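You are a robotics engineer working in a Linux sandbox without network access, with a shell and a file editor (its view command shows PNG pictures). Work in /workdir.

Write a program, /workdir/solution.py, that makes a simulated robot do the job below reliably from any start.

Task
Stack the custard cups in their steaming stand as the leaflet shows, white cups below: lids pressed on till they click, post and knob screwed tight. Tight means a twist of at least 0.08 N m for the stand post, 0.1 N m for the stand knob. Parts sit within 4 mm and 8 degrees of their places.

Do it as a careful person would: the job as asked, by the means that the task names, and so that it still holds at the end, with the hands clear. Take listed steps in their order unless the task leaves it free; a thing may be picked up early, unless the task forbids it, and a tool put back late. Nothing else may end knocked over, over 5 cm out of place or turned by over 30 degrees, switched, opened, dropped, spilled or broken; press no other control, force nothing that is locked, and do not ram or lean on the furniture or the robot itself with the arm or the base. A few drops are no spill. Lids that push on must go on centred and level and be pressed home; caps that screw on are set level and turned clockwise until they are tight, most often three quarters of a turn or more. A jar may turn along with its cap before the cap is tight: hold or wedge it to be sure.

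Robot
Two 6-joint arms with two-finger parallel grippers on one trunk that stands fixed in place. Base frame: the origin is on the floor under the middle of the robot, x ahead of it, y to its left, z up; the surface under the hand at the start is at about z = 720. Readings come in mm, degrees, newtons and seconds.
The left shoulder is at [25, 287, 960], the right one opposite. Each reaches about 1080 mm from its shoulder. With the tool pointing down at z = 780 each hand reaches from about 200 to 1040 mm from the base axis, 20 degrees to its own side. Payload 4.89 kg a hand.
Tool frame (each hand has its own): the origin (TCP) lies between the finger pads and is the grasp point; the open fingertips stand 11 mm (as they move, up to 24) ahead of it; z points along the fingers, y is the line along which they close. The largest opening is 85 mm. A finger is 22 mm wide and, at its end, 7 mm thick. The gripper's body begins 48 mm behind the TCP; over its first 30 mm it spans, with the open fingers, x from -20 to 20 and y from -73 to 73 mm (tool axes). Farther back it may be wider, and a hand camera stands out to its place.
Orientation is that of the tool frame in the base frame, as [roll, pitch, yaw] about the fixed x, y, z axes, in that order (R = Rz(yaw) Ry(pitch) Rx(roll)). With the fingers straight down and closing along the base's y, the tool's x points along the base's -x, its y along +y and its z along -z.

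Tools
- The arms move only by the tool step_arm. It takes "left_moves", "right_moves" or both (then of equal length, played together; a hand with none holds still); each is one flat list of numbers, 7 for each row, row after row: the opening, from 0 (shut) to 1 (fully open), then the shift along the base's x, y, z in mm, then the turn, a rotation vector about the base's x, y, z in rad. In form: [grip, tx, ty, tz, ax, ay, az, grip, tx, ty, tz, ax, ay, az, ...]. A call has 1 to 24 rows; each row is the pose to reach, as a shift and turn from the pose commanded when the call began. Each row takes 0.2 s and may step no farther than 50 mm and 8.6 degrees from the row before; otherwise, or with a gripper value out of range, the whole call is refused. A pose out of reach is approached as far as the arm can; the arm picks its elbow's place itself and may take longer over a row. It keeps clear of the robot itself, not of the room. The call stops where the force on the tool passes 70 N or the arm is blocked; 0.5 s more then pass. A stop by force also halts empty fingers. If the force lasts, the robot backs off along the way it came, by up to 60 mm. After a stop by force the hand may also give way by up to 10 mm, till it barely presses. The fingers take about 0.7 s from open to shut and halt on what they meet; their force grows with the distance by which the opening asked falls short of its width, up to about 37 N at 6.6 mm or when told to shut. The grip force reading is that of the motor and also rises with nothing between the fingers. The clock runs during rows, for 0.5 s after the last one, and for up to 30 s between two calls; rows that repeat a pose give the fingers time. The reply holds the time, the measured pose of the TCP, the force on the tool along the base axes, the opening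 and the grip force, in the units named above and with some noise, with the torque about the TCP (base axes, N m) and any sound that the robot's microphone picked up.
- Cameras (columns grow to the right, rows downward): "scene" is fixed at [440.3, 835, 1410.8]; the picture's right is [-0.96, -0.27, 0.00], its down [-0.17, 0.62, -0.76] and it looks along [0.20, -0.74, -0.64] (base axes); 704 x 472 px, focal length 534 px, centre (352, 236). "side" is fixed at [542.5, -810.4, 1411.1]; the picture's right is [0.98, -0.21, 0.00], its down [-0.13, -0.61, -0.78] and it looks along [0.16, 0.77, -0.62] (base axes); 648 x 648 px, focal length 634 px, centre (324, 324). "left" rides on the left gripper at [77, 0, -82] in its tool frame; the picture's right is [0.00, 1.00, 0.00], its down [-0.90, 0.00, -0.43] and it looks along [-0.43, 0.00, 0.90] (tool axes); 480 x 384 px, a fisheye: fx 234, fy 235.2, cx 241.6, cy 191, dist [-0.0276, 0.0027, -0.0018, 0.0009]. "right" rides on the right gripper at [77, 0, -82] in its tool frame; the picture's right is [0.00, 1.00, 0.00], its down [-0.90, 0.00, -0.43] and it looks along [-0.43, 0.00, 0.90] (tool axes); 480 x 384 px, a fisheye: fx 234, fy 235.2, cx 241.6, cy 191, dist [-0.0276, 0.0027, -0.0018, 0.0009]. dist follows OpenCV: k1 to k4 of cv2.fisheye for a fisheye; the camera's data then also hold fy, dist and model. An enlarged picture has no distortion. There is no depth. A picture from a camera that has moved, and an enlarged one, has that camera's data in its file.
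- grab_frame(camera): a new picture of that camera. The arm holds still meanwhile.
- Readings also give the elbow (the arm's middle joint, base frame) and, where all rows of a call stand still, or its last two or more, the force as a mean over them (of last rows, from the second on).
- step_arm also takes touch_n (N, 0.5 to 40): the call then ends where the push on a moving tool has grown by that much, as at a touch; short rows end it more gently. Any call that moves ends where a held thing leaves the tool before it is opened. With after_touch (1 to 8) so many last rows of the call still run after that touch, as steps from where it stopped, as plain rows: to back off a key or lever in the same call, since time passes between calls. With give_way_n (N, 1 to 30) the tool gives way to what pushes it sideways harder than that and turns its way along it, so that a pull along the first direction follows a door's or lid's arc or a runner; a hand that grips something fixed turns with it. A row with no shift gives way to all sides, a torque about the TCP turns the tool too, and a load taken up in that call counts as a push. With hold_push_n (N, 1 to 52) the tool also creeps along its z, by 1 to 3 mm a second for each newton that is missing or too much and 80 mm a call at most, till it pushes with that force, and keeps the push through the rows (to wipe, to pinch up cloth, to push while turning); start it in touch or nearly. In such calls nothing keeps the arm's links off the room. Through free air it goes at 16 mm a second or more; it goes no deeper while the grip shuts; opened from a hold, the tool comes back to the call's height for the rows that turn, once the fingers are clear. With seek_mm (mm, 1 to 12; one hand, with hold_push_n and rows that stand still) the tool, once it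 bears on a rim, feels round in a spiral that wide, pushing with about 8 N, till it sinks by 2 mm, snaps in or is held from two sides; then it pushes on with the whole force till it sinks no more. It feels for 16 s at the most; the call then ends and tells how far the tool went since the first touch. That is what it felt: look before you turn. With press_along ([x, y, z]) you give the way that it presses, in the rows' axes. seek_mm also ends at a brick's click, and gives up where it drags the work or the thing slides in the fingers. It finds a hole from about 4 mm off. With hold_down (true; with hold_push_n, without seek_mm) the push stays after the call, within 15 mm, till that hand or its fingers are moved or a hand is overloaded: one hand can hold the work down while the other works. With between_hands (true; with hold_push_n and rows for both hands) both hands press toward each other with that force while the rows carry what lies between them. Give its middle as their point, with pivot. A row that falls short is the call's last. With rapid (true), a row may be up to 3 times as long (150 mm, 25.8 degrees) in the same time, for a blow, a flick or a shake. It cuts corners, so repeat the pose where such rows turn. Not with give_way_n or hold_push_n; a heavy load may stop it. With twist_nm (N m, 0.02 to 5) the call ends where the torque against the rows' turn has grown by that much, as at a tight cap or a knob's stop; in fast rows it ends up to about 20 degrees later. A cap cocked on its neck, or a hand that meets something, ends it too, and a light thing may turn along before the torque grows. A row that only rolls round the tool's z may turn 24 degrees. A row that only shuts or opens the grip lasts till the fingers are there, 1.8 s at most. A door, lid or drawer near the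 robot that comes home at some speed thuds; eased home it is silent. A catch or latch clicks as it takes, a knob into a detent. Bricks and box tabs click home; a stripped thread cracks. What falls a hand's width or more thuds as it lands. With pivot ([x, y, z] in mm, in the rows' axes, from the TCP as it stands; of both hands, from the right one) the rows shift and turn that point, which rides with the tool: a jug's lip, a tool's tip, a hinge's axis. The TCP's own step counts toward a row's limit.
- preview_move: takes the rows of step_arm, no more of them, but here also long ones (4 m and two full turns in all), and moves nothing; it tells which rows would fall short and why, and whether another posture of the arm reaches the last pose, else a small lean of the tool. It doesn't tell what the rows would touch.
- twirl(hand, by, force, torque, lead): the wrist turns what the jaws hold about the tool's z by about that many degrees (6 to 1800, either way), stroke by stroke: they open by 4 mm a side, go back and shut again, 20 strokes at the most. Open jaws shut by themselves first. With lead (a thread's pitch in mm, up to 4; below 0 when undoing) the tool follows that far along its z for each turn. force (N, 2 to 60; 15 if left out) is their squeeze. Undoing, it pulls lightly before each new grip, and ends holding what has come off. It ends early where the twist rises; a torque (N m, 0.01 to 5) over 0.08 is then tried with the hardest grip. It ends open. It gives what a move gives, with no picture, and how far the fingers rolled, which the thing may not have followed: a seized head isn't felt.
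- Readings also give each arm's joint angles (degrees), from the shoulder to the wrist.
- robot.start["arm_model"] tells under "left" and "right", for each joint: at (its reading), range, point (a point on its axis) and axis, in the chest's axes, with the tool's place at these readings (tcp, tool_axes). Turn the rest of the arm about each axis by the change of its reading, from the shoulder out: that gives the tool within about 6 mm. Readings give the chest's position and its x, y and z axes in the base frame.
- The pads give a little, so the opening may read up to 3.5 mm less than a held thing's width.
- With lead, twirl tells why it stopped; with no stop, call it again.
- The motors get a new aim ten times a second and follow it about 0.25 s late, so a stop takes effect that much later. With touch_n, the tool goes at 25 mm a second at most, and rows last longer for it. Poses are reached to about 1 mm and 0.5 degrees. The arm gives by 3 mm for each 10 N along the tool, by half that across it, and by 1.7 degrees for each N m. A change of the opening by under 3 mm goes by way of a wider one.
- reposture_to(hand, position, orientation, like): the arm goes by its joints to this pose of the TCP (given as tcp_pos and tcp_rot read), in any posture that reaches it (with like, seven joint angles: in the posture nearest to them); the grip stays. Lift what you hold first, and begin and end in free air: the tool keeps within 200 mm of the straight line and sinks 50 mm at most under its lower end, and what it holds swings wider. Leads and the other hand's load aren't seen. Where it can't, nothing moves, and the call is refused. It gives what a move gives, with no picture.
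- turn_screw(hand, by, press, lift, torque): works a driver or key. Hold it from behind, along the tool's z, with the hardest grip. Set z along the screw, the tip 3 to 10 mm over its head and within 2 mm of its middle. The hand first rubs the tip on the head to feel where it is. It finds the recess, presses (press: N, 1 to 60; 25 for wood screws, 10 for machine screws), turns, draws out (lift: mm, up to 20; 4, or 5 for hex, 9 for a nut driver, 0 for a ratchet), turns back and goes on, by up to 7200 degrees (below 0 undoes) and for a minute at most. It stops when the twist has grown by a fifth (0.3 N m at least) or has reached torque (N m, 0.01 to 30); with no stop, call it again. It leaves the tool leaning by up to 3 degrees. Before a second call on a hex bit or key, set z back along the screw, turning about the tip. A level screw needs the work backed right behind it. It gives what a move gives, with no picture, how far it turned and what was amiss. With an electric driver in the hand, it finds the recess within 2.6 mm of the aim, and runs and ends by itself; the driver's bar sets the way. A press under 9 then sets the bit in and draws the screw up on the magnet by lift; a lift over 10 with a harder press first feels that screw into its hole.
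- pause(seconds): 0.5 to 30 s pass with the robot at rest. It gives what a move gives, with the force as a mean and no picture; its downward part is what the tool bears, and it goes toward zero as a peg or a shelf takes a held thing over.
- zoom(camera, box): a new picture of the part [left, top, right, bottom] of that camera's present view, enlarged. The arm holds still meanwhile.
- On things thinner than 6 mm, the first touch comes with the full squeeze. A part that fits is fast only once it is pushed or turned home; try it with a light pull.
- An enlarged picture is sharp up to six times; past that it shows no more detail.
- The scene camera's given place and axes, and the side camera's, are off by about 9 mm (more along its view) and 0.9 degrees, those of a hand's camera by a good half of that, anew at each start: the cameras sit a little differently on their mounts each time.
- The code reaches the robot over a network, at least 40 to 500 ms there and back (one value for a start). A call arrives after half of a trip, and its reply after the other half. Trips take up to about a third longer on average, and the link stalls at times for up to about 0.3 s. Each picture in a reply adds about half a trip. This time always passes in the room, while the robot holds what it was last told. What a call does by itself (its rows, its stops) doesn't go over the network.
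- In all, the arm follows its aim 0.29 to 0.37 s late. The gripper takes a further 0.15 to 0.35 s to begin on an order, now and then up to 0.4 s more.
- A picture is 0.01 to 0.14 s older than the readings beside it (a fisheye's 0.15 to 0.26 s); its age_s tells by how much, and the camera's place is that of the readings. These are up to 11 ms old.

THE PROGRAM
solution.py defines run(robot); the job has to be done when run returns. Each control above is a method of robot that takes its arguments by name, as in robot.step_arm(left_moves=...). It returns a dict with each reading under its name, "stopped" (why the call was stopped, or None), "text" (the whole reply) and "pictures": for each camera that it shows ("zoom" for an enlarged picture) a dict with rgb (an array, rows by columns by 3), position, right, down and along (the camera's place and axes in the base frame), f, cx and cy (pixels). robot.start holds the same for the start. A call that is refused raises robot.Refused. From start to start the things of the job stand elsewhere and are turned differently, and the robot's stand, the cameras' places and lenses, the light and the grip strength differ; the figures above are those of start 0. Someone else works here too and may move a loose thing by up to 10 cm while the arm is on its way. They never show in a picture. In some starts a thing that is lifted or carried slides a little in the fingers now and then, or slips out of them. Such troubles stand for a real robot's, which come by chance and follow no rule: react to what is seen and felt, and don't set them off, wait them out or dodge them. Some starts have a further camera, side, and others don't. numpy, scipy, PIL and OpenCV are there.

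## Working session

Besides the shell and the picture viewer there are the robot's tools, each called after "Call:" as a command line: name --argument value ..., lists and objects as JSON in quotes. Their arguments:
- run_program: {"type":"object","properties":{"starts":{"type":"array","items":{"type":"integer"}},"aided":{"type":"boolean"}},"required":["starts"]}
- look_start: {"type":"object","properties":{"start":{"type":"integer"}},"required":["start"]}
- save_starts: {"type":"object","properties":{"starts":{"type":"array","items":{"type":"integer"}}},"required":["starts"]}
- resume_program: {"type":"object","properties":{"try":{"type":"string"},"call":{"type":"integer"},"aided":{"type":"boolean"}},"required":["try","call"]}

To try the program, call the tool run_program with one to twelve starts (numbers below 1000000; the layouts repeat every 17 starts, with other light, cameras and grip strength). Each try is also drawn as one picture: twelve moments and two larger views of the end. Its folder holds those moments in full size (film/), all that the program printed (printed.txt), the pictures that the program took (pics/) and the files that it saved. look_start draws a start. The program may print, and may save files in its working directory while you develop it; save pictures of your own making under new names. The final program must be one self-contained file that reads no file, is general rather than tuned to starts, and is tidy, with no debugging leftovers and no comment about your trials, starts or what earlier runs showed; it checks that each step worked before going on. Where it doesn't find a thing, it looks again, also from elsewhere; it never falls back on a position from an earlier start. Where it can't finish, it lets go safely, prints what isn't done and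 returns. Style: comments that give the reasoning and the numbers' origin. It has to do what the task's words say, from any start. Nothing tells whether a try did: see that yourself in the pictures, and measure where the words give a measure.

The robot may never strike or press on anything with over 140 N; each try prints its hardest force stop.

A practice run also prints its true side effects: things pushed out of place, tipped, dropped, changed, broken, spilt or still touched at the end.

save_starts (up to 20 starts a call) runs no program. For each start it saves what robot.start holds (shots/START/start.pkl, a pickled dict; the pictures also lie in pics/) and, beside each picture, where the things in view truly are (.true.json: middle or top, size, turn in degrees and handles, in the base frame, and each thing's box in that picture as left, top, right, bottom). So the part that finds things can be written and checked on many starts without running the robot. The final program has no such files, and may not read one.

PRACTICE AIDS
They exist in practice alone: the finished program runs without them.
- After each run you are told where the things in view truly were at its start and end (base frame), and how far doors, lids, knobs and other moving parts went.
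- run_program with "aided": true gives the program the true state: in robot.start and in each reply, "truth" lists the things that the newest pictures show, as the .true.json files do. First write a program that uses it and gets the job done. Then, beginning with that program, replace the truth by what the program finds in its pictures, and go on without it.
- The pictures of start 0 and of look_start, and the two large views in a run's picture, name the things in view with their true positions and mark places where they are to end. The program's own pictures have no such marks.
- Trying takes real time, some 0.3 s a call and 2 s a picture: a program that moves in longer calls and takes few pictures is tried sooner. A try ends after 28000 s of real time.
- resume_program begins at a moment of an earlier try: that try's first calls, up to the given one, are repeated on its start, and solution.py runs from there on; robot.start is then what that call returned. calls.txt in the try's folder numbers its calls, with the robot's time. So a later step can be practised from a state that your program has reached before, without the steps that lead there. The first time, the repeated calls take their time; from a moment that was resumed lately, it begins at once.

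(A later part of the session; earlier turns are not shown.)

```bash
cd /workdir; cat src/e_find.py src/f_plan.py
```

```text
# ------------------------------------------------------------- finding parts

CELL = 2.0      # mm per cell of the table maps
CELLS = np.stack(np.meshgrid(np.arange(170, 1170, CELL), np.arange(-700, 836, CELL)), -1)
KIT = {"tier": ["", ""], "foot": ["pierced"], "cover": [""], "lid": ["yellow", "teal"] * 3,
       "cup": ["white", "brown"] * 3, "post": [""], "knob": [""]}


def level_map(view, height):
    """The picture laid out on a level plane, and where it covers that plane."""
    coarse = np.dstack([CELLS[::4, ::4] + 1.5 * CELL, np.full(CELLS[::4, ::4].shape[:2], height)])
    pixels = cv2.resize(view.pixels(coarse).astype(np.float32), None, fx=4, fy=4)
    shown = view.shows(coarse.reshape(-1, 3)).reshape(coarse.shape[:2])
    return sample(view.blurred(0.7), pixels), shown.repeat(4, 0).repeat(4, 1)


def edge_map(view, height):
    """Edges on a level plane as complex numbers: twice their angle, strength up to 1."""
    image, covered = level_map(view, height)
    across, down = cv2.Sobel(image, -1, 1, 0, scale=1 / 8), cv2.Sobel(image, -1, 0, 1, scale=1 / 8)
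    channels = np.ones(3, np.float32)
    doubled = (across ** 2 - down ** 2) @ channels + 2j * ((across * down) @ channels)
    return doubled * (covered / (abs(doubled) + 4))


def ring_kernel(radius):
    reach = int(radius / CELL) + 3
    rows, columns = np.mgrid[-reach:reach + 1, -reach:reach + 1] * CELL
    weights = np.exp(-((np.hypot(rows, columns) - radius) / CELL) ** 2)
    return np.complex64(weights / weights.sum() * np.exp(-2j * np.arctan2(rows, columns)))


def likeness(view, kind):
    """For each cell, how much it looks as if a part of this kind stood there."""
    shape = SHAPES[kind]
    if kind == "knob":      # it may lie any way round, but it is dark and has no colour
        image, _ = level_map(view, BOARD + 18)
        paleness = cv2.blur(np.log(image[..., 0] + np.hypot(image[..., 1], image[..., 2]) + 10), (9, 9))
        around = [np.roll(paleness, step, (0, 1)) for step in np.int32(circle(32 / CELL, 8)[:, :2])]
        return np.sort(around, axis=0)[2] - paleness
    if kind == "post":      # its two sides run straight away from the camera
        across = unit(CELLS - view.eye[:2])[..., ::-1] * (-1, 1)
        heights = np.linspace(10, shape.height - 20, 6)
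        edges = sum(edge_map(view, BOARD + z) for z in heights) / len(heights)
        sides = np.float32((edges * (across @ (1, -1j)) ** 2).real)
        return np.minimum(*(sample(sides, (CELLS + side * across - CELLS[0, 0]) / CELL)
                            for side in (-shape.radius, shape.radius)))
    rims = [rim for rim in shape.backs or shape.rims if rim[:2] == (0, 0)]
    return sum(fftconvolve(edge_map(view, BOARD + z), ring_kernel(radius), "same").real
               for _, _, z, radius in rims) / len(rims)


def likely_spots(views, kind):
    """Places on the table that look like this kind of part, the best first."""
    total, covers = 0, 0.5
    for view in views:
        covered = minimum_filter(level_map(view, BOARD + SHAPES[kind].height / 2)[1], 15,
                                 mode="constant")
        total += maximum_filter(likeness(view, kind), 3) * covered
        covers += covered
    score = cv2.GaussianBlur(total / covers, (0, 0), 1)
    peaks = (score == maximum_filter(score, 21)) & (score > 0.02)
    return CELLS[peaks][np.argsort(-score[peaks])]


def locate(part, views, reach, others=(), anew=False):
    """Fit a loose part within `reach` of where it is thought to be; returns the match.

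    With `anew` the way it lies is taken as unknown too.
    """
    # Small parts may rest on the board's 8 mm edge, and so lean by up to 20 degrees.
    lean = {"cup": 16, "lid": 14, "knob": 18, "cover": 6, "tier": 4}.get(part.kind, 1)
    spin = {"tier": 11, "knob": 18}.get(part.kind, 0)
    spread = np.array([reach, reach, min(reach, 7), lean, lean, spin])
    others = [other for other in others if other is not part]
    if anew:
        turns = [part.pose[:3, :3]]
        if part.kind == "tier":
            turns = turns[0] @ turn(Z, np.arange(-60, 60, 20))
        elif part.kind == "knob":
            turns += [np.eye(3), *turn(Z, np.arange(0, 360, 36)) @ turn(Y, 90)]
        elif part.kind in ("cup", "lid"):
            turns += [np.eye(3), *turn(circle(1, 4), np.array(14))]
        trials = [Part(part.kind, pose(part.middle - rotation[:, 2] * part.shape.height / 2,
                                       rotation)) for rotation in turns]
        part.pose = max(trials, key=lambda trial: fit([trial], views, spread, others=others,
                                                      scales=FINE)).pose
        spread = spread / 2
    return fit([part], views, spread, others=others)


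def ground_part(part, views, others):
    """Use that a loose part rests either flat on the board or table, or leans on both."""
    others = [other for other in others if other is not part]
    level = min((BOARD, TABLE), key=lambda height: abs(part.pose[2, 3] - height))
    if tilt(part.pose) < 3 and abs(part.pose[2, 3] - level) < 3:
        part.pose = pose((*part.pose[:2, 3], level), turn(Z, bearing(part.pose[:3, 0])))
        fit([part], views, (3, 3, 0, 0, 0, 2 * (part.kind == "tier")), others=others, scales=FINE)


def finish_of(part, views):
    """What the part's top looks like; a cup is told by its custard."""
    views = [view for view in views if view.frames(part.middle)]
    if not views:
        return "unseen"
    if part.kind == "foot":     # its plate is pierced all over, so lightness jumps round a circle
        ring = apply(part.pose, circle(60, 300) + (0, 0, 14))
        jumps = [np.median(abs(np.diff(sample(view.lab, view.pixels(ring)[None])[0, :, 0])))
                 for view in views]
        return "pierced" if max(jumps) > 1 else "plain"
    if part.kind not in ("lid", "cup"):
        return ""
    points = apply(part.pose, circle(10, 12) + (0, 0, min(part.shape.height, 35)))
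    hue, saturation, _ = np.median([view.hsv(points) for view in views], axis=0)
    if 140 < hue < 220 and saturation > 0.35:
        return "teal"
    if 35 < hue < 75:           # the lids' saturation is over 0.65, vanilla's under 0.52
        return "yellow" if saturation > 0.58 else "white"
    return "brown"


def overlap(a, b):
    return apart(pose(a.middle), pose(b.middle)) < a.shape.radius + b.shape.radius - 10


def leaflet_gap(points, foot):
    """Distance to the space kept free for the leaflet, which leans back behind the foot.

    It is 480 wide and 280 high, and starts where the board ends, 95 behind the foot's axis.
    """
    x, y, z = np.moveaxis(points - (*foot.pose[:2, 3], TABLE), -1, 0)
    return np.maximum.reduce([0.88 * (95 + 0.53 * z - x), abs(y) - 270, z - 290])


def find_parts(views, known):
    """The parts of the kit that the pictures show, other than the known ones.

    The most telling shapes go first, since each part found rules out a place.
    """
    found = list(known)

    def wanted(trial):
        # The leaflet's drawings look like parts.
        if any(overlap(trial, part) or part.kind == "foot" and leaflet_gap(trial.middle, part) < 0
               for part in found):
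            return False
        trial.finish = finish_of(trial, views)
        return KIT[trial.kind].count(trial.finish) > sum(part.name == trial.name for part in found)

    for kind in KIT:
        missing = len(KIT[kind]) - sum(part.kind == kind for part in found)
        if not missing:
            continue
        trials = (Part(kind, pose((*spot, BOARD))) for spot in likely_spots(views, kind))
        trials = list(islice(filter(wanted, trials), missing + 2))
        for trial in trials:
            # Until they are calibrated the two hands' cameras disagree, so each fit uses one.
            showing = [view for view in views if view.frames(trial.middle)]
            arm = min(showing, key=lambda view: apart(view.pose, trial.pose)).arm
            locate(trial, [view for view in showing if view.arm is arm], 8, found, kind == "tier")
        # From afar the knob's outline tells less than its darkness, so it keeps that order.
        if kind != "knob":
            trials = sorted((trial for trial in trials if trial.quality > MATCH),
                            key=lambda trial: -trial.quality)
        for trial in trials:
            if wanted(trial):
                found.append(trial)
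    return found[len(known):]


# ------------------------------------------------------------------ planning

SPINS = np.arange(0, 360, 10)
SLACK = 16      # how much wider than a part the fingers open
ROOM = 3        # least gap between the hand and a part it is not to touch


def grasps(shape, lean, spins=SPINS):
    """Tool poses in a part's frame that hold it at this lean, one for each spin."""
    tool = pointing((0, 0, shape.grip), lean=lean)
    tool = shifted(tool, tool[:3, 2] * (shape.bite - tip_depth(shape.width)))
    # A leaning pad's corner must come no lower than the tip of an upright one.
    corner = shape.bite * -tool[2, 2] + 11 * abs(tool[2, 0])
    return pose(rotation=turn(Z, spins)) @ shifted(tool, Z * max(0, corner - shape.bite))


def both_ways(leans):
    return sorted({*leans, *(-lean for lean in leans)}, key=abs)


@dataclass
class Plan:
    cost: float
    arm: Arm
    lean: float
    spin: float


class Table:
    """What stands on the table, and where a hand has room among it."""

    def __init__(self, arms):
        self.arms = arms
        self.loose = []     # parts still to be stacked
        self.stack = []     # the foot and what sits on it, in order
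        self.level = []     # spots known to lie on the board
        self.mishaps = []   # tool poses at which something went wrong

    @property
    def parts(self):
        return self.stack + self.loose

    def gaps(self, points, without=None):
        """For each set of points, the least distance to a part, the leaflet or the robot."""
        gaps = np.maximum(points[..., 0] - 165, points[..., 2] - 800)   # the robot's own stand
        if self.stack:
            gaps = np.minimum(gaps, leaflet_gap(points, self.stack[0]))
        low, high = points.reshape(-1, 3).min(0) - 80, points.reshape(-1, 3).max(0) + 80
        for part in self.parts:
            for x, y, radius, top in part.columns() if part is not without else ():
                if top > low[2] and (abs(np.clip((x, y), low[:2], high[:2]) - (x, y)) < radius).all():
                    level = np.hypot(points[..., 0] - x, points[..., 1] - y) - radius
                    gaps = np.minimum(gaps, np.maximum(level, points[..., 2] - top))
        return gaps.min(-1)

    def ground(self, points, part):
        """Height of the ground under points near a part, which may lie off the board."""
        if part is None or part.bottom > BOARD - 3 or not self.level:
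            return BOARD
        spot = part.middle[:2]
        toward = unit(np.clip(spot, np.min(self.level, 0), np.max(self.level, 0)) - spot)
        return np.where((points[..., :2] - spot) @ toward > part.shape.radius - 3, BOARD, TABLE)

    def room(self, arm, poses, opening, part=None):
        """The gap that the hand and wrist have at each pose while they work on `part`."""
        points, wrist = apply(poses, hand_points(opening)), arm.posture(poses)[2]
        ground = self.ground(points, part)
        if part is not None:    # a part that lies lower than expected shows that the ground does
            ground = np.minimum(ground, np.maximum(part.bottom, ground - 1.5))
        gaps = np.minimum(self.gaps(points, part), self.gaps(wrist) - 60)   # wrist joints' radius
        clear = ((points[..., 2] - ground).min(-1) > 0) & (wrist[..., 2].min(-1) > BOARD + 80)
        return np.where(clear, gaps, -1)

    def costs(self, arm, poses, part, rise):
        """How awkward it is to hold the part at each pose, and to go up from it by `rise`."""
        spare, roll, _ = arm.posture(poses)
        usable = arm.reaches(poses) & arm.reaches(shifted(poses, Z * rise))
        result = np.full(len(poses), np.inf)
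        if usable.any():
            gaps = self.room(arm, poses[usable], part.shape.width + SLACK, part)
            result[usable] = np.where(gaps > ROOM, 12 - gaps.clip(max=12), np.inf)
        for mishap in self.mishaps:     # try a grasp that differs by 25 degrees or more
            near = np.linalg.norm(poses[:, :3, 3] - mishap[:3, 3], axis=1) < 40
            result += 6 * (near & (abs(poses[:, :3, 1] @ mishap[:3, 1]) > 0.9))
        return result + abs(roll) / 60 + (40 - spare.clip(max=40)) / 10

    def plan(self, part, goal, rise):
        """The best arm and grasp to take a part straight to its goal, or None."""
        plans = []
        for arm in self.arms:
            for lean in both_ways(part.shape.leans):
                holds = grasps(part.shape, lean)
                taking = self.costs(arm, part.pose @ holds, part, part.shape.height + 15)
                if taking.min() < np.inf:
                    # Round parts may land turned any way, a tier by thirds of a turn.
                    ways = len(SPINS) // 3 if part.kind == "tier" else 1
                    setting = self.costs(arm, goal @ holds, part, rise).reshape(-1, ways).min(0)
                    total = taking + np.resize(setting, len(SPINS)) + min(abs(lean), 50) / 6
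                    plans.append(Plan(total.min(), arm, lean, SPINS[total.argmin()]))
        return min((plan for plan in plans if plan.cost < np.inf),
                   key=lambda plan: plan.cost, default=None)

    def free_spots(self, part):
        """Clear places on the board, those about equally near both arms first."""
        outline = cv2.convexHull(np.float32(self.level))
        spots = np.array([(x, y, BOARD) for x, y in CELLS[::15, ::15].reshape(-1, 2)
                          if cv2.pointPolygonTest(outline, (x, y), True) > 30])
        spots = spots[self.gaps(spots[:, None], part) > part.shape.radius + 20]
        return sorted(spots, key=lambda spot: max(math.dist(spot, arm.base) for arm in self.arms))

    def relay(self, part, goal, rise):
        """A free place from which the part can be taken on, with the plan to bring it there.

        A part that lies on its side is stood up or, failing that, laid facing another way.
        """
        first, turns = part.pose, [np.eye(3)]
        if tilt(first) > 45:
            turns += list(turn(Z, np.arange(0, 360, 60)) @ first[:3, :3])
        for spot in self.free_spots(part)[:40:3]:
            options = []
            for rotation in turns:
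                stop = Part(part.kind, pose(spot, rotation))
                stop = shifted(stop.pose, Z * (BOARD - stop.bottom))
                plan = self.plan(part, stop, 40)
                part.pose = stop
                onward = plan and self.plan(part, goal, rise)
                part.pose = first
                if onward:
                    options.append((plan.cost + onward.cost, stop, plan))
            if options:
                return min(options, key=lambda option: option[0])[1:]
        raise Setback(f"no arm can bring the {part.name} to its place")

    def landing(self, arm, goal, rise):
        """The goal, spun about its axis so that the hand can best set its load there."""
        spins = SPINS[::len(SPINS) // 3] if arm.load.kind == "tier" else SPINS
        goals = goal @ pose(rotation=turn(Z, spins))
        costs = self.costs(arm, goals @ inverse(arm.hold), arm.load, rise)
        if costs.min() == np.inf:
            raise Setback(f"the {arm.load.name} cannot be set down as it is held")
        return spins[costs.argmin()]

    def lookout(self, arm, hover, parts):
        """A pose at or near `hover` from which the load hides little of these parts."""
        view, load, options = View(arm.lens, arm), Part(arm.load.kind, hover), []
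        for offset in np.vstack([np.zeros(3), *(circle(r, 8) + Z * 30 for r in (70, 140, 200))]):
            view.tool = shifted(hover, offset)
            load.pose = view.tool @ arm.hold
            cloud = np.vstack([apply(view.tool, hand_points(arm.grip)), apply(load.pose, load.hull())])
            if not options or arm.reaches(view.tool) and self.gaps(cloud, arm.load) > 15:
                seen = len(shown_outline(parts, view, [load, *self.stack])[0])
                options.append((seen / (1 + np.linalg.norm(offset) / 120), view.tool))
        return max(options, key=lambda option: option[0])[1]

    def route(self, arm, goal):
        """Waypoints to the goal: the lowest way that keeps hand and load clear of everything."""
        cloud = hand_points(arm.grip)
        if arm.load:
            cloud = np.vstack([cloud, apply(arm.hold, arm.load.hull())])

        def gap(start, end):
            rows = np.array([start, *arm.rows(start, end, 15)])
            if arm.posture(rows)[0][2:].min(initial=1) < 0:
                return -math.inf
            points = apply(rows, cloud)
            return min(self.gaps(points, arm.load).min(), points[..., 2].min() - BOARD)

        for lift, margin in product((0, 35, 70, 120, 180, 250), (REACH_MARGIN, 60, 160)):
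            height = max(arm.aim[2, 3], goal[2, 3]) + lift
            up, over = (arm.drawn_in(shifted(end, Z * (height - end[2, 3])), margin)
                        for end in (arm.aim, goal))
            # The ends may lie close to things; the way across keeps 18 mm from them.
            if gap(up, over) > 18 and all(gap(end, top) > min(gap(end, end), 2 * ROOM) - 2
                                          for end, top in ((arm.aim, up), (goal, over))):
                return [end for end, last in ((up, arm.aim), (over, up), (goal, over))
                        if not np.allclose(end, last)]
        raise Setback(f"the {arm.side} hand has no clear way")
```

```bash
cd /workdir; cat dev/trace.py dev/load.py dev/t_dims.py dev/build.sh; ls runs/012_start42 | head -30; grep -h heard runs/012_start42/trace.txt | cut -c1-250 | head -20
```

```text
# ================= development tracing (not part of the final program)
import pickle, time, traceback, os
cv2.setNumThreads(1)
np.set_printoptions(precision=1, suppress=True, linewidth=200)
_T = open('trace.txt', 'w'); _N = [0, 0.0]; _JOB = [None]
def _log(*a): print(f'{_N[0]:4d} {_N[1]:6.1f}', *a, file=_T, flush=True)
class _Spy:
    def __init__(s, robot): s._r = robot; s.start = robot.start; s.Refused = robot.Refused
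    def __getattr__(s, name):
        f = getattr(s._r, name)
        def call(**k):
            r = f(**k); _N[0] += 1; _N[1] = r.get('clock', _N[1])
            if name == 'zoom': return r
            side = 'left' if 'left_moves' in k else 'right' if 'right_moves' in k else k.get('hand', 'left')
            rows = k.get(side + '_moves'); opt = {a: b for a, b in k.items() if 'moves' not in a and a != 'press_along'}
            extra = {a: b for a, b in r.items() if a not in ('text', 'pictures', 'clock', 'stopped', 'truth', 'chest position', 'chest axes') and not a.startswith(('left_', 'right_', 'left j', 'right j'))}
            _log('   ', name, side[0], f'{len(rows)//7}r g{rows[-7]*85:.0f}' if rows else '', opt or '', np.array(r[side + '_tcp_pos']), 'F', np.array(r.get(side + '_mean force', r[side + '_ft_force'])), 'T', r[side + '_wrist_torque'], 'o', r[side + '_opening'], r[side + '_gripper_force'], (r['stopped'] or '').replace('the force on the tool changed by as much as was asked', 'TOUCH').split('; the commanded')[0], extra or '')
            if 'click' in r['text'] or 'sound' in r['text']: _log('     TEXT', ' | '.join(l for l in r['text'].split('\n') if not l.startswith(('left', 'right', 'chest', 'clock')))[:500])
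            return r
        return call
def _short(x):
    if isinstance(x, Part): return f'{x.name}@{x.pose[:3,3]}t{tilt(x.pose):.1f}y{bearing(x.pose[:3,0]):.1f}q{x.quality:.2f}'
    if isinstance(x, Arm): return x.side
    if isinstance(x, Plan): return f'plan({x.arm.side},{x.lean},{x.spin},{x.cost:.1f})'
    if isinstance(x, np.ndarray): return str(x[:3, 3]) if x.shape == (4, 4) else str(x)
    if isinstance(x, (list, tuple)): return '[' + ','.join(map(_short, x)) + ']'
    if isinstance(x, float): return f'{x:.2f}'
    return str(x)
def _wrap(name):
    f = getattr(Job, name)
    def g(self, *a, **k):
        _log('>', name, *map(_short, a)); r = f(self, *a, **k)
        if name in ('survey', 'chart'): _log('<', name, _short(self.table.parts))
        elif name == 'calibrate': _log('<', name, (a[0].mount - MOUNT)[:3, 3])
        elif r is not None: _log('<', name, _short(r))
        if name in ('stack_next', 'screw', 'draw_foot_near'): _save(self)
        return r
    setattr(Job, name, g)
def _save(job):
    pickle.dump(dict(stack=[(p.kind, p.pose, p.finish) for p in job.stack], loose=[(p.kind, p.pose, p.finish) for p in job.table.loose], level=job.table.level,
                     mounts=[a.mount for a in job.arms], busy=job.busy and job.busy.side, fast=[job.stack.index(p) for p in job.fast if p in job.stack], extra=getattr(job, '_extra', None)), open(f'state_{_N[0]:04d}.pkl', 'wb'))
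for _n in [n for n, f in vars(Job).items() if callable(f) and n not in ('__init__', 'travel', 'next_place', 'work', 'sweep', 'press', 'release', 'park', 'proceed', 'rise', 'carry', 'top_tier')]: _wrap(_n)
_fit0 = fit; _LAST = {}
def fit(parts, views, spread, frame=None, others=(), scales=(1, 0.35, 0.12)):
    before = parts[0].pose; q = _fit0(parts, views, spread, frame, others, scales)
    v = views[-1] if views else None
    if v is not None and getattr(v, 'n', None):
        _log('      fit', len(parts), len(views), _short(parts[0]), 'd', parts[0].pose[:3, 3] - before[:3, 3]) if scales != FINE or max(spread) < 5 else None
        if scales != FINE or max(spread) < 5:
            im = v.lens['rgb'][:, :, ::-1].copy()
            for u in v.pixels(shown_outline(parts, v, others)[0]): cv2.circle(im, (int(u[0] * 16), int(u[1] * 16)), 14, (255, 0, 255), -1, cv2.LINE_AA, 4)
            cv2.imwrite(f'v{v.n:04d}.jpg', im)
    return q
_look0 = Arm.look
def _look(self, parts, margin):
    v = _look0(self, parts, margin); v.n = _N[0]
    pickle.dump(dict(side=self.side, lens={k: x for k, x in v.lens.items() if k != 'rgb'}, tool=v.tool, opening=v.opening, mount=self.mount, parts=[(p.kind, p.pose) for p in parts],
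                     others=[(p.kind, p.pose) for p in _JOB[0].table.parts if p not in parts]), open(f'v{v.n:04d}.pkl', 'wb'))
    return v
Arm.look = _look
_init0 = Job.__init__
def _init(self, robot): _JOB[0] = self; _init0(self, robot)
Job.__init__ = _init
_run0 = run
def run(robot):
    try: _run0(_Spy(robot))
    except BaseException as e:
        _log(traceback.format_exc()); print('FAILED', _N, repr(e)[:200])
    print('stacked', len(_JOB[0].stack), 'cpu', round(time.process_time()))
import sys,os,glob,pickle,json,time,types
os.environ["OPENBLAS_NUM_THREADS"]="1"
import numpy as np, cv2; cv2.setNumThreads(1)
np.set_printoptions(precision=2,suppress=True,linewidth=200)
src=''.join(open(f).read() for f in sorted(glob.glob('/workdir/src/[a-z]_*.py')))
open('/tmp/sol_now.py','w').write(src)
exec(compile(src,'/tmp/sol_now.py','exec'),globals())
class FakeArm:
    def __init__(s,side): s.side=side; s.mount=MOUNT
def loadrun(r):
    L=pickle.load(open(f'/workdir/runs/{r}/log.pkl','rb')); arms={s:FakeArm(s) for s in ('left','right')}; out=[]
    for l in L:
        a=arms[l['side']]; a.pose=l['tool']; a.opening=l['opening']; v=View(l['pic'],a); v.tag=l['tag']; out.append(v)
    return arms,out
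def truth(n):
    T={}
    n=n%17; best=None
    for f in glob.glob(f'/workdir/shots/{n}/pics/*.true.json'):
        for t in json.load(open(f))['things']: T[(t['name'],tuple(t['centre']))]=t
    return list(T.values())
def draw(view,parts,others=(),k=2,col=(255,0,255)):
    im=cv2.resize(view.lens['rgb'][:,:,::-1],None,fx=k,fy=k,interpolation=cv2.INTER_CUBIC)
    for p in parts:
        P,_=shown_outline([p],view,others)
        for u in view.pixels(P): cv2.circle(im,(int((u[0]*k+(k-1)/2)*16),int((u[1]*k+(k-1)/2)*16)),16,col,-1,cv2.LINE_AA,4)
    return im
RUNS=['006_start6','007_start2']+[f'008_start{n}' for n in (4,7,9,12,13,17,20,27,31,33)]
def runviews(r):
    """n -> View (with .parts,.others as they were thought to be when the picture was taken)"""
    d=f'/workdir/runs/{r}'; calls=[l.split() for l in open(d+'/calls.txt') if l[0].isdigit()]
    z=[int(c[0]) for c in calls if c[-1]=='zoom']; pics=sorted(glob.glob(d+'/pics/*_zoom.png'),key=lambda f:int(f.split('/')[-1].split('_')[0])); out={}
    for n,f in zip(z,pics):
        if not os.path.exists(f'{d}/v{n:04d}.pkl'): continue
        s=pickle.load(open(f'{d}/v{n:04d}.pkl','rb')); a=FakeArm(s.get('side','?')); a.pose=s['tool']; a.opening=s['opening']; a.mount=s['mount']
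        class Lazy(dict):
            def __missing__(self,k):
                if k=='rgb': self[k]=cv2.imread(self['file'])[:,:,::-1].copy(); return self[k]
                raise KeyError(k)
        v=View(Lazy(s['lens'],file=f),a); v.n=n; v.run=r
        v.parts=[Part(p[0],p[1]) for p in s['parts']]; v.others=[Part(p[0],p[1]) for p in s['others']]; v.calibrated=not np.allclose(a.mount,MOUNT)
        out[n]=v
    return out
exec(open('/workdir/dev/load.py').read())
kind=sys.argv[1]; runs=sys.argv[2:]
shape=SHAPES[kind]; groups=[]
for r in runs:
    V=runviews(r); n0=int(r.split('start')[1]); T=[t for t in truth(n0) if kind in t['name'].split()[-1] and t['tilt']<1]
    for v in V.values():
        if v.calibrated and len(v.parts)==1 and v.parts[0].kind==kind and v.parts[0].pose[2,3]<733 and tilt(v.parts[0].pose)<4:
            p=v.parts[0]; lev=728 if p.pose[2,3]>724 else 720
            p.pose=pose((*p.pose[:2,3],lev),turn(Z,bearing(p.pose[:3,0])))
            g=[g for g in groups if g[0][0].run==r and apart(g[1].pose,p.pose)<4 and abs(g[0][-1].n-v.n)<12]
            if g: g[0][0].append(v)
            else: groups.append(([v],p))
print(len(groups),sum(len(g[0]) for g in groups))
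print(np.mean([fit([p],vs,(3,3,0,0,0,2*(kind=='tier')),others=vs[0].others) for vs,p in groups]))
D=np.arange(-3,3.01,0.1); ims=[]
rims=shape.rims+shape.backs
if kind=='tier': sets=[[r] for r in rims[:3]]+[rims[3::2],rims[4::2]]
else: sets=[[r] for r in rims]
for rs in sets:
    tot=np.zeros((len(D),len(D))); cnt=0
    for vs,p in groups:
        for v in vs:
            for rim in rs:
                sp=circle(1,60)
                if rim in shape.backs: sp=sp[sp@(apply(inverse(p.pose),v.eye[None])[0]-rim[:3])<rim[3]]
                P=apply(p.pose,sp*rim[3]+rim[:3]); ok=v.shows(P,[p,*v.others]); sp=sp[ok]; P=P[ok]
                if len(P)<5: continue
                R=sp@p.pose[:3,:3].T; px=v.pixels(P); N=unit(v.pixels(P+0.1*np.cross(Z,R))-px)[:,::-1]*(1,-1)
                sr=((v.pixels(P+R)-px)*N).sum(1); sz=((v.pixels(P+Z)-px)*N).sum(1)
                step=max(0.5,np.abs(np.c_[sr,sz]).max()*4/HALF); tab=edge_profiles(v,px,N,step)
                c=((D[None,:,None]*sr+D[:,None,None]*sz)/step+HALF).round().astype(int).clip(0,2*HALF)
                tot+=tab[np.arange(len(P)),c].sum(-1); cnt+=len(P)
    tot/=cnt; pk=(tot==maximum_filter(tot,7)); ii=np.argwhere(pk); ii=ii[np.argsort(-tot[pk])][:3]
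    print(rs[0][2:],[(round(rs[0][2]+D[i],1),round(rs[0][3]+D[j],1),round(tot[i,j],2)) for i,j in ii])
    ims.append(cv2.resize(cv2.applyColorMap(np.uint8((tot[::-1]/0.5).clip(0,1)*255),cv2.COLORMAP_JET),None,fx=4,fy=4))
cv2.imwrite(f'/tmp/dims_{kind}.png',np.hstack(ims))
#!/bin/bash
cd /workdir; cat src/[a-z]_*.py "$@" > solution.py; python -m pyflakes solution.py 2>/dev/null; python -c "import ast;ast.parse(open('solution.py').read())"; wc -l solution.py
calls.txt
film
film.png
pics
printed.txt
solution.py
state_0040.pkl
state_0060.pkl
state_0072.pkl
state_0090.pkl
state_0105.pkl
state_0123.pkl
state_0139.pkl
state_0162.pkl
state_0185.pkl
state_0204.pkl
state_0221.pkl
state_0240.pkl
state_0257.pkl
state_0277.pkl
state_0299.pkl
state_0319.pkl
state_0342.pkl
state_0360.pkl
state_0416.pkl
state_0429.pkl
trace.txt
v0013.jpg
v0013.pkl
v0015.jpg
 156  413.6     step_arm l 2r g52 {'touch_n': 4} [859.9  82.8 802.1] F [-0.2  0.8  0.6] T [-0.01, -0.01, 0.02] o 59.0 13.2 stopped in row 2 (left hand): TOUCH {'heard': 'snap', 'stopped in row 2 (left hand)': "the force on the tool changed by as much
 179  458.2     step_arm r 2r g52 {'touch_n': 4} [851.5  -7.6 802.2] F [-1.8 -0.5 -2.1] T [-0.04, 0.04, 0.0] o 59.7 16.9 stopped in row 2 (right hand): TOUCH {'heard': 'snap', 'stopped in row 2 (right hand)': "the force on the tool changed by as much
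 198  496.2     step_arm r 2r g52 {'touch_n': 4} [776.4  45.9 802.3] F [-0.1 -0.5 -1.5] T [0.05, 0.01, -0.03] o 59.1 15.7 stopped in row 2 (right hand): TOUCH {'heard': 'snap', 'stopped in row 2 (right hand)': "the force on the tool changed by as muc
 293  692.1     step_arm l 2r g52 {'touch_n': 4} [860.7  82.7 858.5] F [1.8 1.  0.1] T [0.07, -0.03, 0.01] o 59.5 15.0 stopped in row 2 (left hand): TOUCH {'heard': 'snap', 'stopped in row 2 (left hand)': "the force on the tool changed by as much as 
 313  731.0     step_arm l 2r g52 {'touch_n': 4} [849.7  -7.6 859.1] F [-0.2  0.4 -0.4] T [-0.08, 0.0, 0.01] o 59.4 13.4 stopped in row 2 (left hand): TOUCH {'heard': 'snap', 'stopped in row 2 (left hand)': "the force on the tool changed by as much a
 336  778.4     step_arm r 2r g52 {'touch_n': 4} [775.9  43.7 858.2] F [-0.2  0.   0.4] T [-0.02, 0.0, -0.02] o 59.2 12.7 stopped in row 2 (right hand): TOUCH {'heard': 'snap', 'stopped in row 2 (right hand)': "the force on the tool changed by as muc
```

```bash
cd /workdir; sed -n '/^ 15[3-9]\|^ 16[0-3]/p' runs/012_start42/trace.txt | cut -c1-200; echo; grep -ho "'heard': '[^']*'" runs/012_*/trace.txt | sort | uniq -c; for r in runs/012_*; do echo $r $(grep -c "heard" $r/trace.txt) $(grep -c "> seat" $r/trace.txt); done; grep -h heard runs/012_*/trace.txt | awk '{print $3,$7,$8}' | sort | uniq -c
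```

```text
 153  410.1       fit 6 1 pierced foot@[827.9  39.6 728. ]t0.0y0.2q0.31 d [ 0.1 -0.3 -0. ]
 153  410.1       fit 4 1 tier@[828.3  39.7 744.1]t0.0y173.1q0.28 d [ 0.  -0.1 -0. ]
 153  410.1       fit 1 1 white cup@[860.5  82.3 748.1]t0.0y-0.7q0.28 d [ 0.7 -0.1  0. ]
 153  410.1 > sight_load left
 154  410.1       fit 1 1 yellow lid@[859.6  83.4 834.6]t0.6y29.5q0.47 d [ 0.4  0.1 -0.3]
 154  410.1 > seat left [860.5  82.3 781.1] 9
 155  412.1     step_arm l 2r g52  [860.2  82.5 815.7] F [0.  0.7 0.1] T [-0.03, 0.03, -0.01] o 59.0 12.4  
 155  412.1 > lower left [860.5  82.3 781.1]
 156  413.6     step_arm l 2r g52 {'touch_n': 4} [859.9  82.8 802.1] F [-0.2  0.8  0.6] T [-0.01, -0.01, 0.02] o 59.0 13.2 stopped in row 2 (left hand): TOUCH {'heard': 'snap', 'stopped in row 2 (left
 156  413.6 < lower 0.81
 157  415.6     step_arm l 6r g52 {'hold_push_n': 12} [860.2  82.7 801.3] F [-2.8  1.3 10.1] T [0.02, 0.04, -0.04] o 59.0 13.2  
 158  417.6     step_arm l 6r g52 {'hold_push_n': 22} [860.8  82.8 789.4] F [-1.1  1.6 12.6] T [-0.01, 0.02, -0.02] o 58.5 12.4  
 159  420.2     step_arm l 6r g52 {'hold_push_n': 32} [860.1  82.1 767.3] F [-1.8  0.9 15.5] T [0.1, -0.02, 0.03] o 57.4 12.0  
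 159  420.2 < seat True
 160  422.5     step_arm l 3r g76  [860.4  82.2 766.5] F [-0.2  0.1  0.4] T [-0.02, 0.0, -0.01] o 77.0 0.0  
 161  424.2     step_arm l 5r g76  [859.3  82.7 821.2] F [ 1.  -0.1  0. ] T [-0.03, -0.02, 0.01] o 77.0 0.2  
 161  424.2 > check left yellow lid@[860.6  82.2 747.1]t0.3y29.4q0.47 [860.5  82.3 781.1]
 162  424.2       fit 1 1 yellow lid@[859.9  81.7 782.4]t0.6y-0.7q0.46 d [-0.6 -0.6  1.3]
 162  424.2 > stack_next
 162  424.2 > take [yellow lid@[577.9 102.2 729.7]t2.9y-0.0q0.44,yellow lid@[585.2  12.7 729.9]t1.9y-0.0q0.42] [849.7  -9.1 781.1] 34
 162  424.2 > close_in yellow lid@[577.9 102.2 729.7]t2.9y-0.0q0.44 plan(right,0,40,1.7)
 163  429.3     step_arm l 12r g76  [ 751.4  203.2 1080. ] F [ 0.1 -0.8  0.3] T [0.02, -0.02, 0.01] o 77.0 0.1  

     46 'heard': 'snap'
      1 'heard': 'thud'
runs/012_start34 6 16
runs/012_start37 2 7
runs/012_start38 0 4
runs/012_start40 2 7
runs/012_start41 6 17
runs/012_start42 6 17
runs/012_start44 6 16
runs/012_start45 7 16
runs/012_start47 6 17
runs/012_start49 6 17
      1 step_arm [ 952.
      4 step_arm {'hold_push_n': 12}
     42 step_arm {'touch_n': 4}
```

```bash
cd /workdir; grep -A1 "> grip" runs/012_start42/trace.txt | grep -v "^--" | cut -c1-150; grep -B3 -A6 "thud" runs/012_start45/trace.txt | cut -c1-220
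```

```text
  47  111.8 > grip right post@[ 868.1 -330.1  728. ]t0.0y0.0q0.35
  48  113.7     step_arm r 4r g8  [ 866.6 -329.5  847.4] F [-0.  -0.   0.1] T [0.02, 0.02, 0.0] o 15.9 18.1  
  77  252.1 > grip left tier@[832.8 247.8 728. ]t0.0y-60.1q0.35
  78  254.3     step_arm l 4r g18  [825.6 249.1 786.6] F [0.1 0.1 0.2] T [-0.09, 0.01, -0.08] o 25.7 17.5  
  95  290.9 > grip left white cup@[677.8 126.1 728. ]t0.0y0.0q0.36
  96  293.0     step_arm l 4r g44  [679.  125.6 773.3] F [0.1 0.  0.1] T [0.0, 0.0, 0.04] o 51.2 16.9  
 113  329.6 > grip right white cup@[672.7 -14.2 728. ]t0.0y-0.1q0.38
 114  331.5     step_arm r 4r g44  [671.9 -14.9 773.7] F [0.1 0.2 0.1] T [0.0, 0.02, -0.01] o 52.4 17.1  
 128  356.8 > grip right white cup@[697.9 211.6 728. ]t0.0y-0.0q0.37
 129  358.8     step_arm r 4r g44  [696.7 210.4 774.2] F [0.2 0.1 0. ] T [-0.04, -0.03, -0.01] o 51.4 17.4  
 148  399.6 > grip left yellow lid@[606.1 204.7 728. ]t0.0y0.0q0.41
 149  401.7     step_arm l 4r g52  [606.1 205.5 747.9] F [-0.  -0.1  0.1] T [-0.04, 0.04, -0.03] o 59.0 12.8  
 170  443.4 > grip right yellow lid@[578.4 102.9 728. ]t0.0y-0.0q0.43
 171  445.6     step_arm r 4r g52  [578.7 103.9 748.3] F [ 0.1 -0.1  0.1] T [0.01, -0.02, 0.01] o 59.7 16.8  
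 190  480.5 > grip right yellow lid@[585.4  12.8 728. ]t0.0y-0.0q0.41
 191  482.5     step_arm r 4r g52  [585.4  13.7 748.4] F [ 0.  -0.  -0.1] T [-0.02, -0.02, -0.01] o 59.8 15.2  
 209  517.3 > grip right tier@[ 833.2 -168.3  728. ]t0.0y-59.4q0.33
 210  519.3     step_arm r 4r g18  [ 829.2 -170.1  787.2] F [-0.3  0.4  0.1] T [-0.08, -0.05, 0.02] o 25.5 17.4  
 229  562.3 > grip left brown cup@[ 689.7 -101.   728. ]t0.0y0.2q0.35
 230  564.5     step_arm l 4r g44  [ 689.8 -101.7  772.4] F [0.1 0.2 0.1] T [-0.02, 0.0, 0.0] o 51.5 17.0  
 246  597.5 > grip right brown cup@[ 777.8 -381.2  728. ]t0.0y0.0q0.37
 247  599.6     step_arm r 4r g44  [ 777.3 -381.5  774.5] F [0.1 0.2 0.1] T [0.01, -0.01, 0.03] o 52.2 17.5  
 266  636.4 > grip right brown cup@[ 565.1 -344.3  726.4]t18.4y-0.0q0.38
 267  638.4     step_arm r 4r g44  [ 550.7 -344.5  768.3] F [-0.2  0.1  0.1] T [0.02, -0.03, -0.04] o 51.4 17.0  
 285  677.1 > grip left teal lid@[578.3 -76.3 728. ]t0.0y-0.0q0.42
 286  679.0     step_arm l 4r g52  [578.2 -77.4 748.5] F [0.1 0.2 0.1] T [0.02, -0.02, 0.01] o 59.5 14.9  
 306  716.7 > grip left teal lid@[ 627.3 -180.3  728. ]t0.0y0.0q0.40
 307  719.6     step_arm l 4r g52  [ 626.6 -179.8  749.1] F [-0.   0.   0.1] T [0.01, 0.05, -0.06] o 59.4 12.9  
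 328  761.6 > grip right teal lid@[ 933.1 -459.   720. ]t0.0y-0.1q0.38
 329  764.6     step_arm r 4r g52  [ 933.1 -457.9  740.4] F [-0.1 -0.1  0.1] T [-0.01, -0.02, -0.01] o 59.2 13.3  
 349  805.3 > grip left cover@[660.7 374.6 728. ]t0.0y0.0q0.37
 350  807.2     step_arm l 4r g22  [660.3 375.5 756. ] F [-0.1  0.   0.1] T [0.04, -0.04, -0.02] o 29.5 17.3  
 402  923.3 > grip right knob@[ 672.3 -355.2  724.9]t4.0y10.5q0.19
 403  925.2     step_arm r 4r g29  [ 667.6 -357.3  763.1] F [ 0.1 -0.1  0.1] T [0.02, -0.01, 0.0] o 35.5 13.0  
 358  813.9     step_arm r 4r g29  [987.6 -84.3 756.5] F [ 0.1 -0.1 -0. ] T [0.02, 0.0, 0.02] o 35.6 17.1  
 359  815.6     step_arm r 5r g29  [986.9 -84.8 786.4] F [ 0.  -0.5  0.5] T [0.01, -0.01, 0.0] o 35.6 17.6  
 359  815.6 < take right
 360  820.6     step_arm r 13r g29  [ 952.   -47.2 1000.2] F [ 0.4  0.  -0.1] T [0.02, 0.03, 0.07] o 28.4 0.1 stopped in row 13 (right hand): the held thing left the tool {'heard': 'thud', 'stopped in row 13 (right hand)
 360  820.6 > free_hand
 361  822.4     step_arm r 3r g38  [ 951.9  -47.2 1001. ] F [ 0.1 -0.2 -0.1] T [-0.04, 0.03, 0.0] o 38.7 0.1  
 362  824.1     step_arm r 5r g38  [ 951.4  -47.5 1061.1] F [ 0.1  0.2 -0.1] T [-0.01, -0.01, 0.0] o 38.7 0.0  
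 362  824.1 > survey
 363  827.4     step_arm r 12r g85  [ 637.4 -149.3 1060.7] F [ 1.  -0.5  0.6] T [-0.01, 0.02, 0.02] o 85.3 0.1  
 365  830.3     step_arm r 10r g85  [ 636.8  110.3 1060.1] F [ 0.3 -0.4  0.7] T [0.01, -0.01, 0.0] o 85.3 0.0  
```

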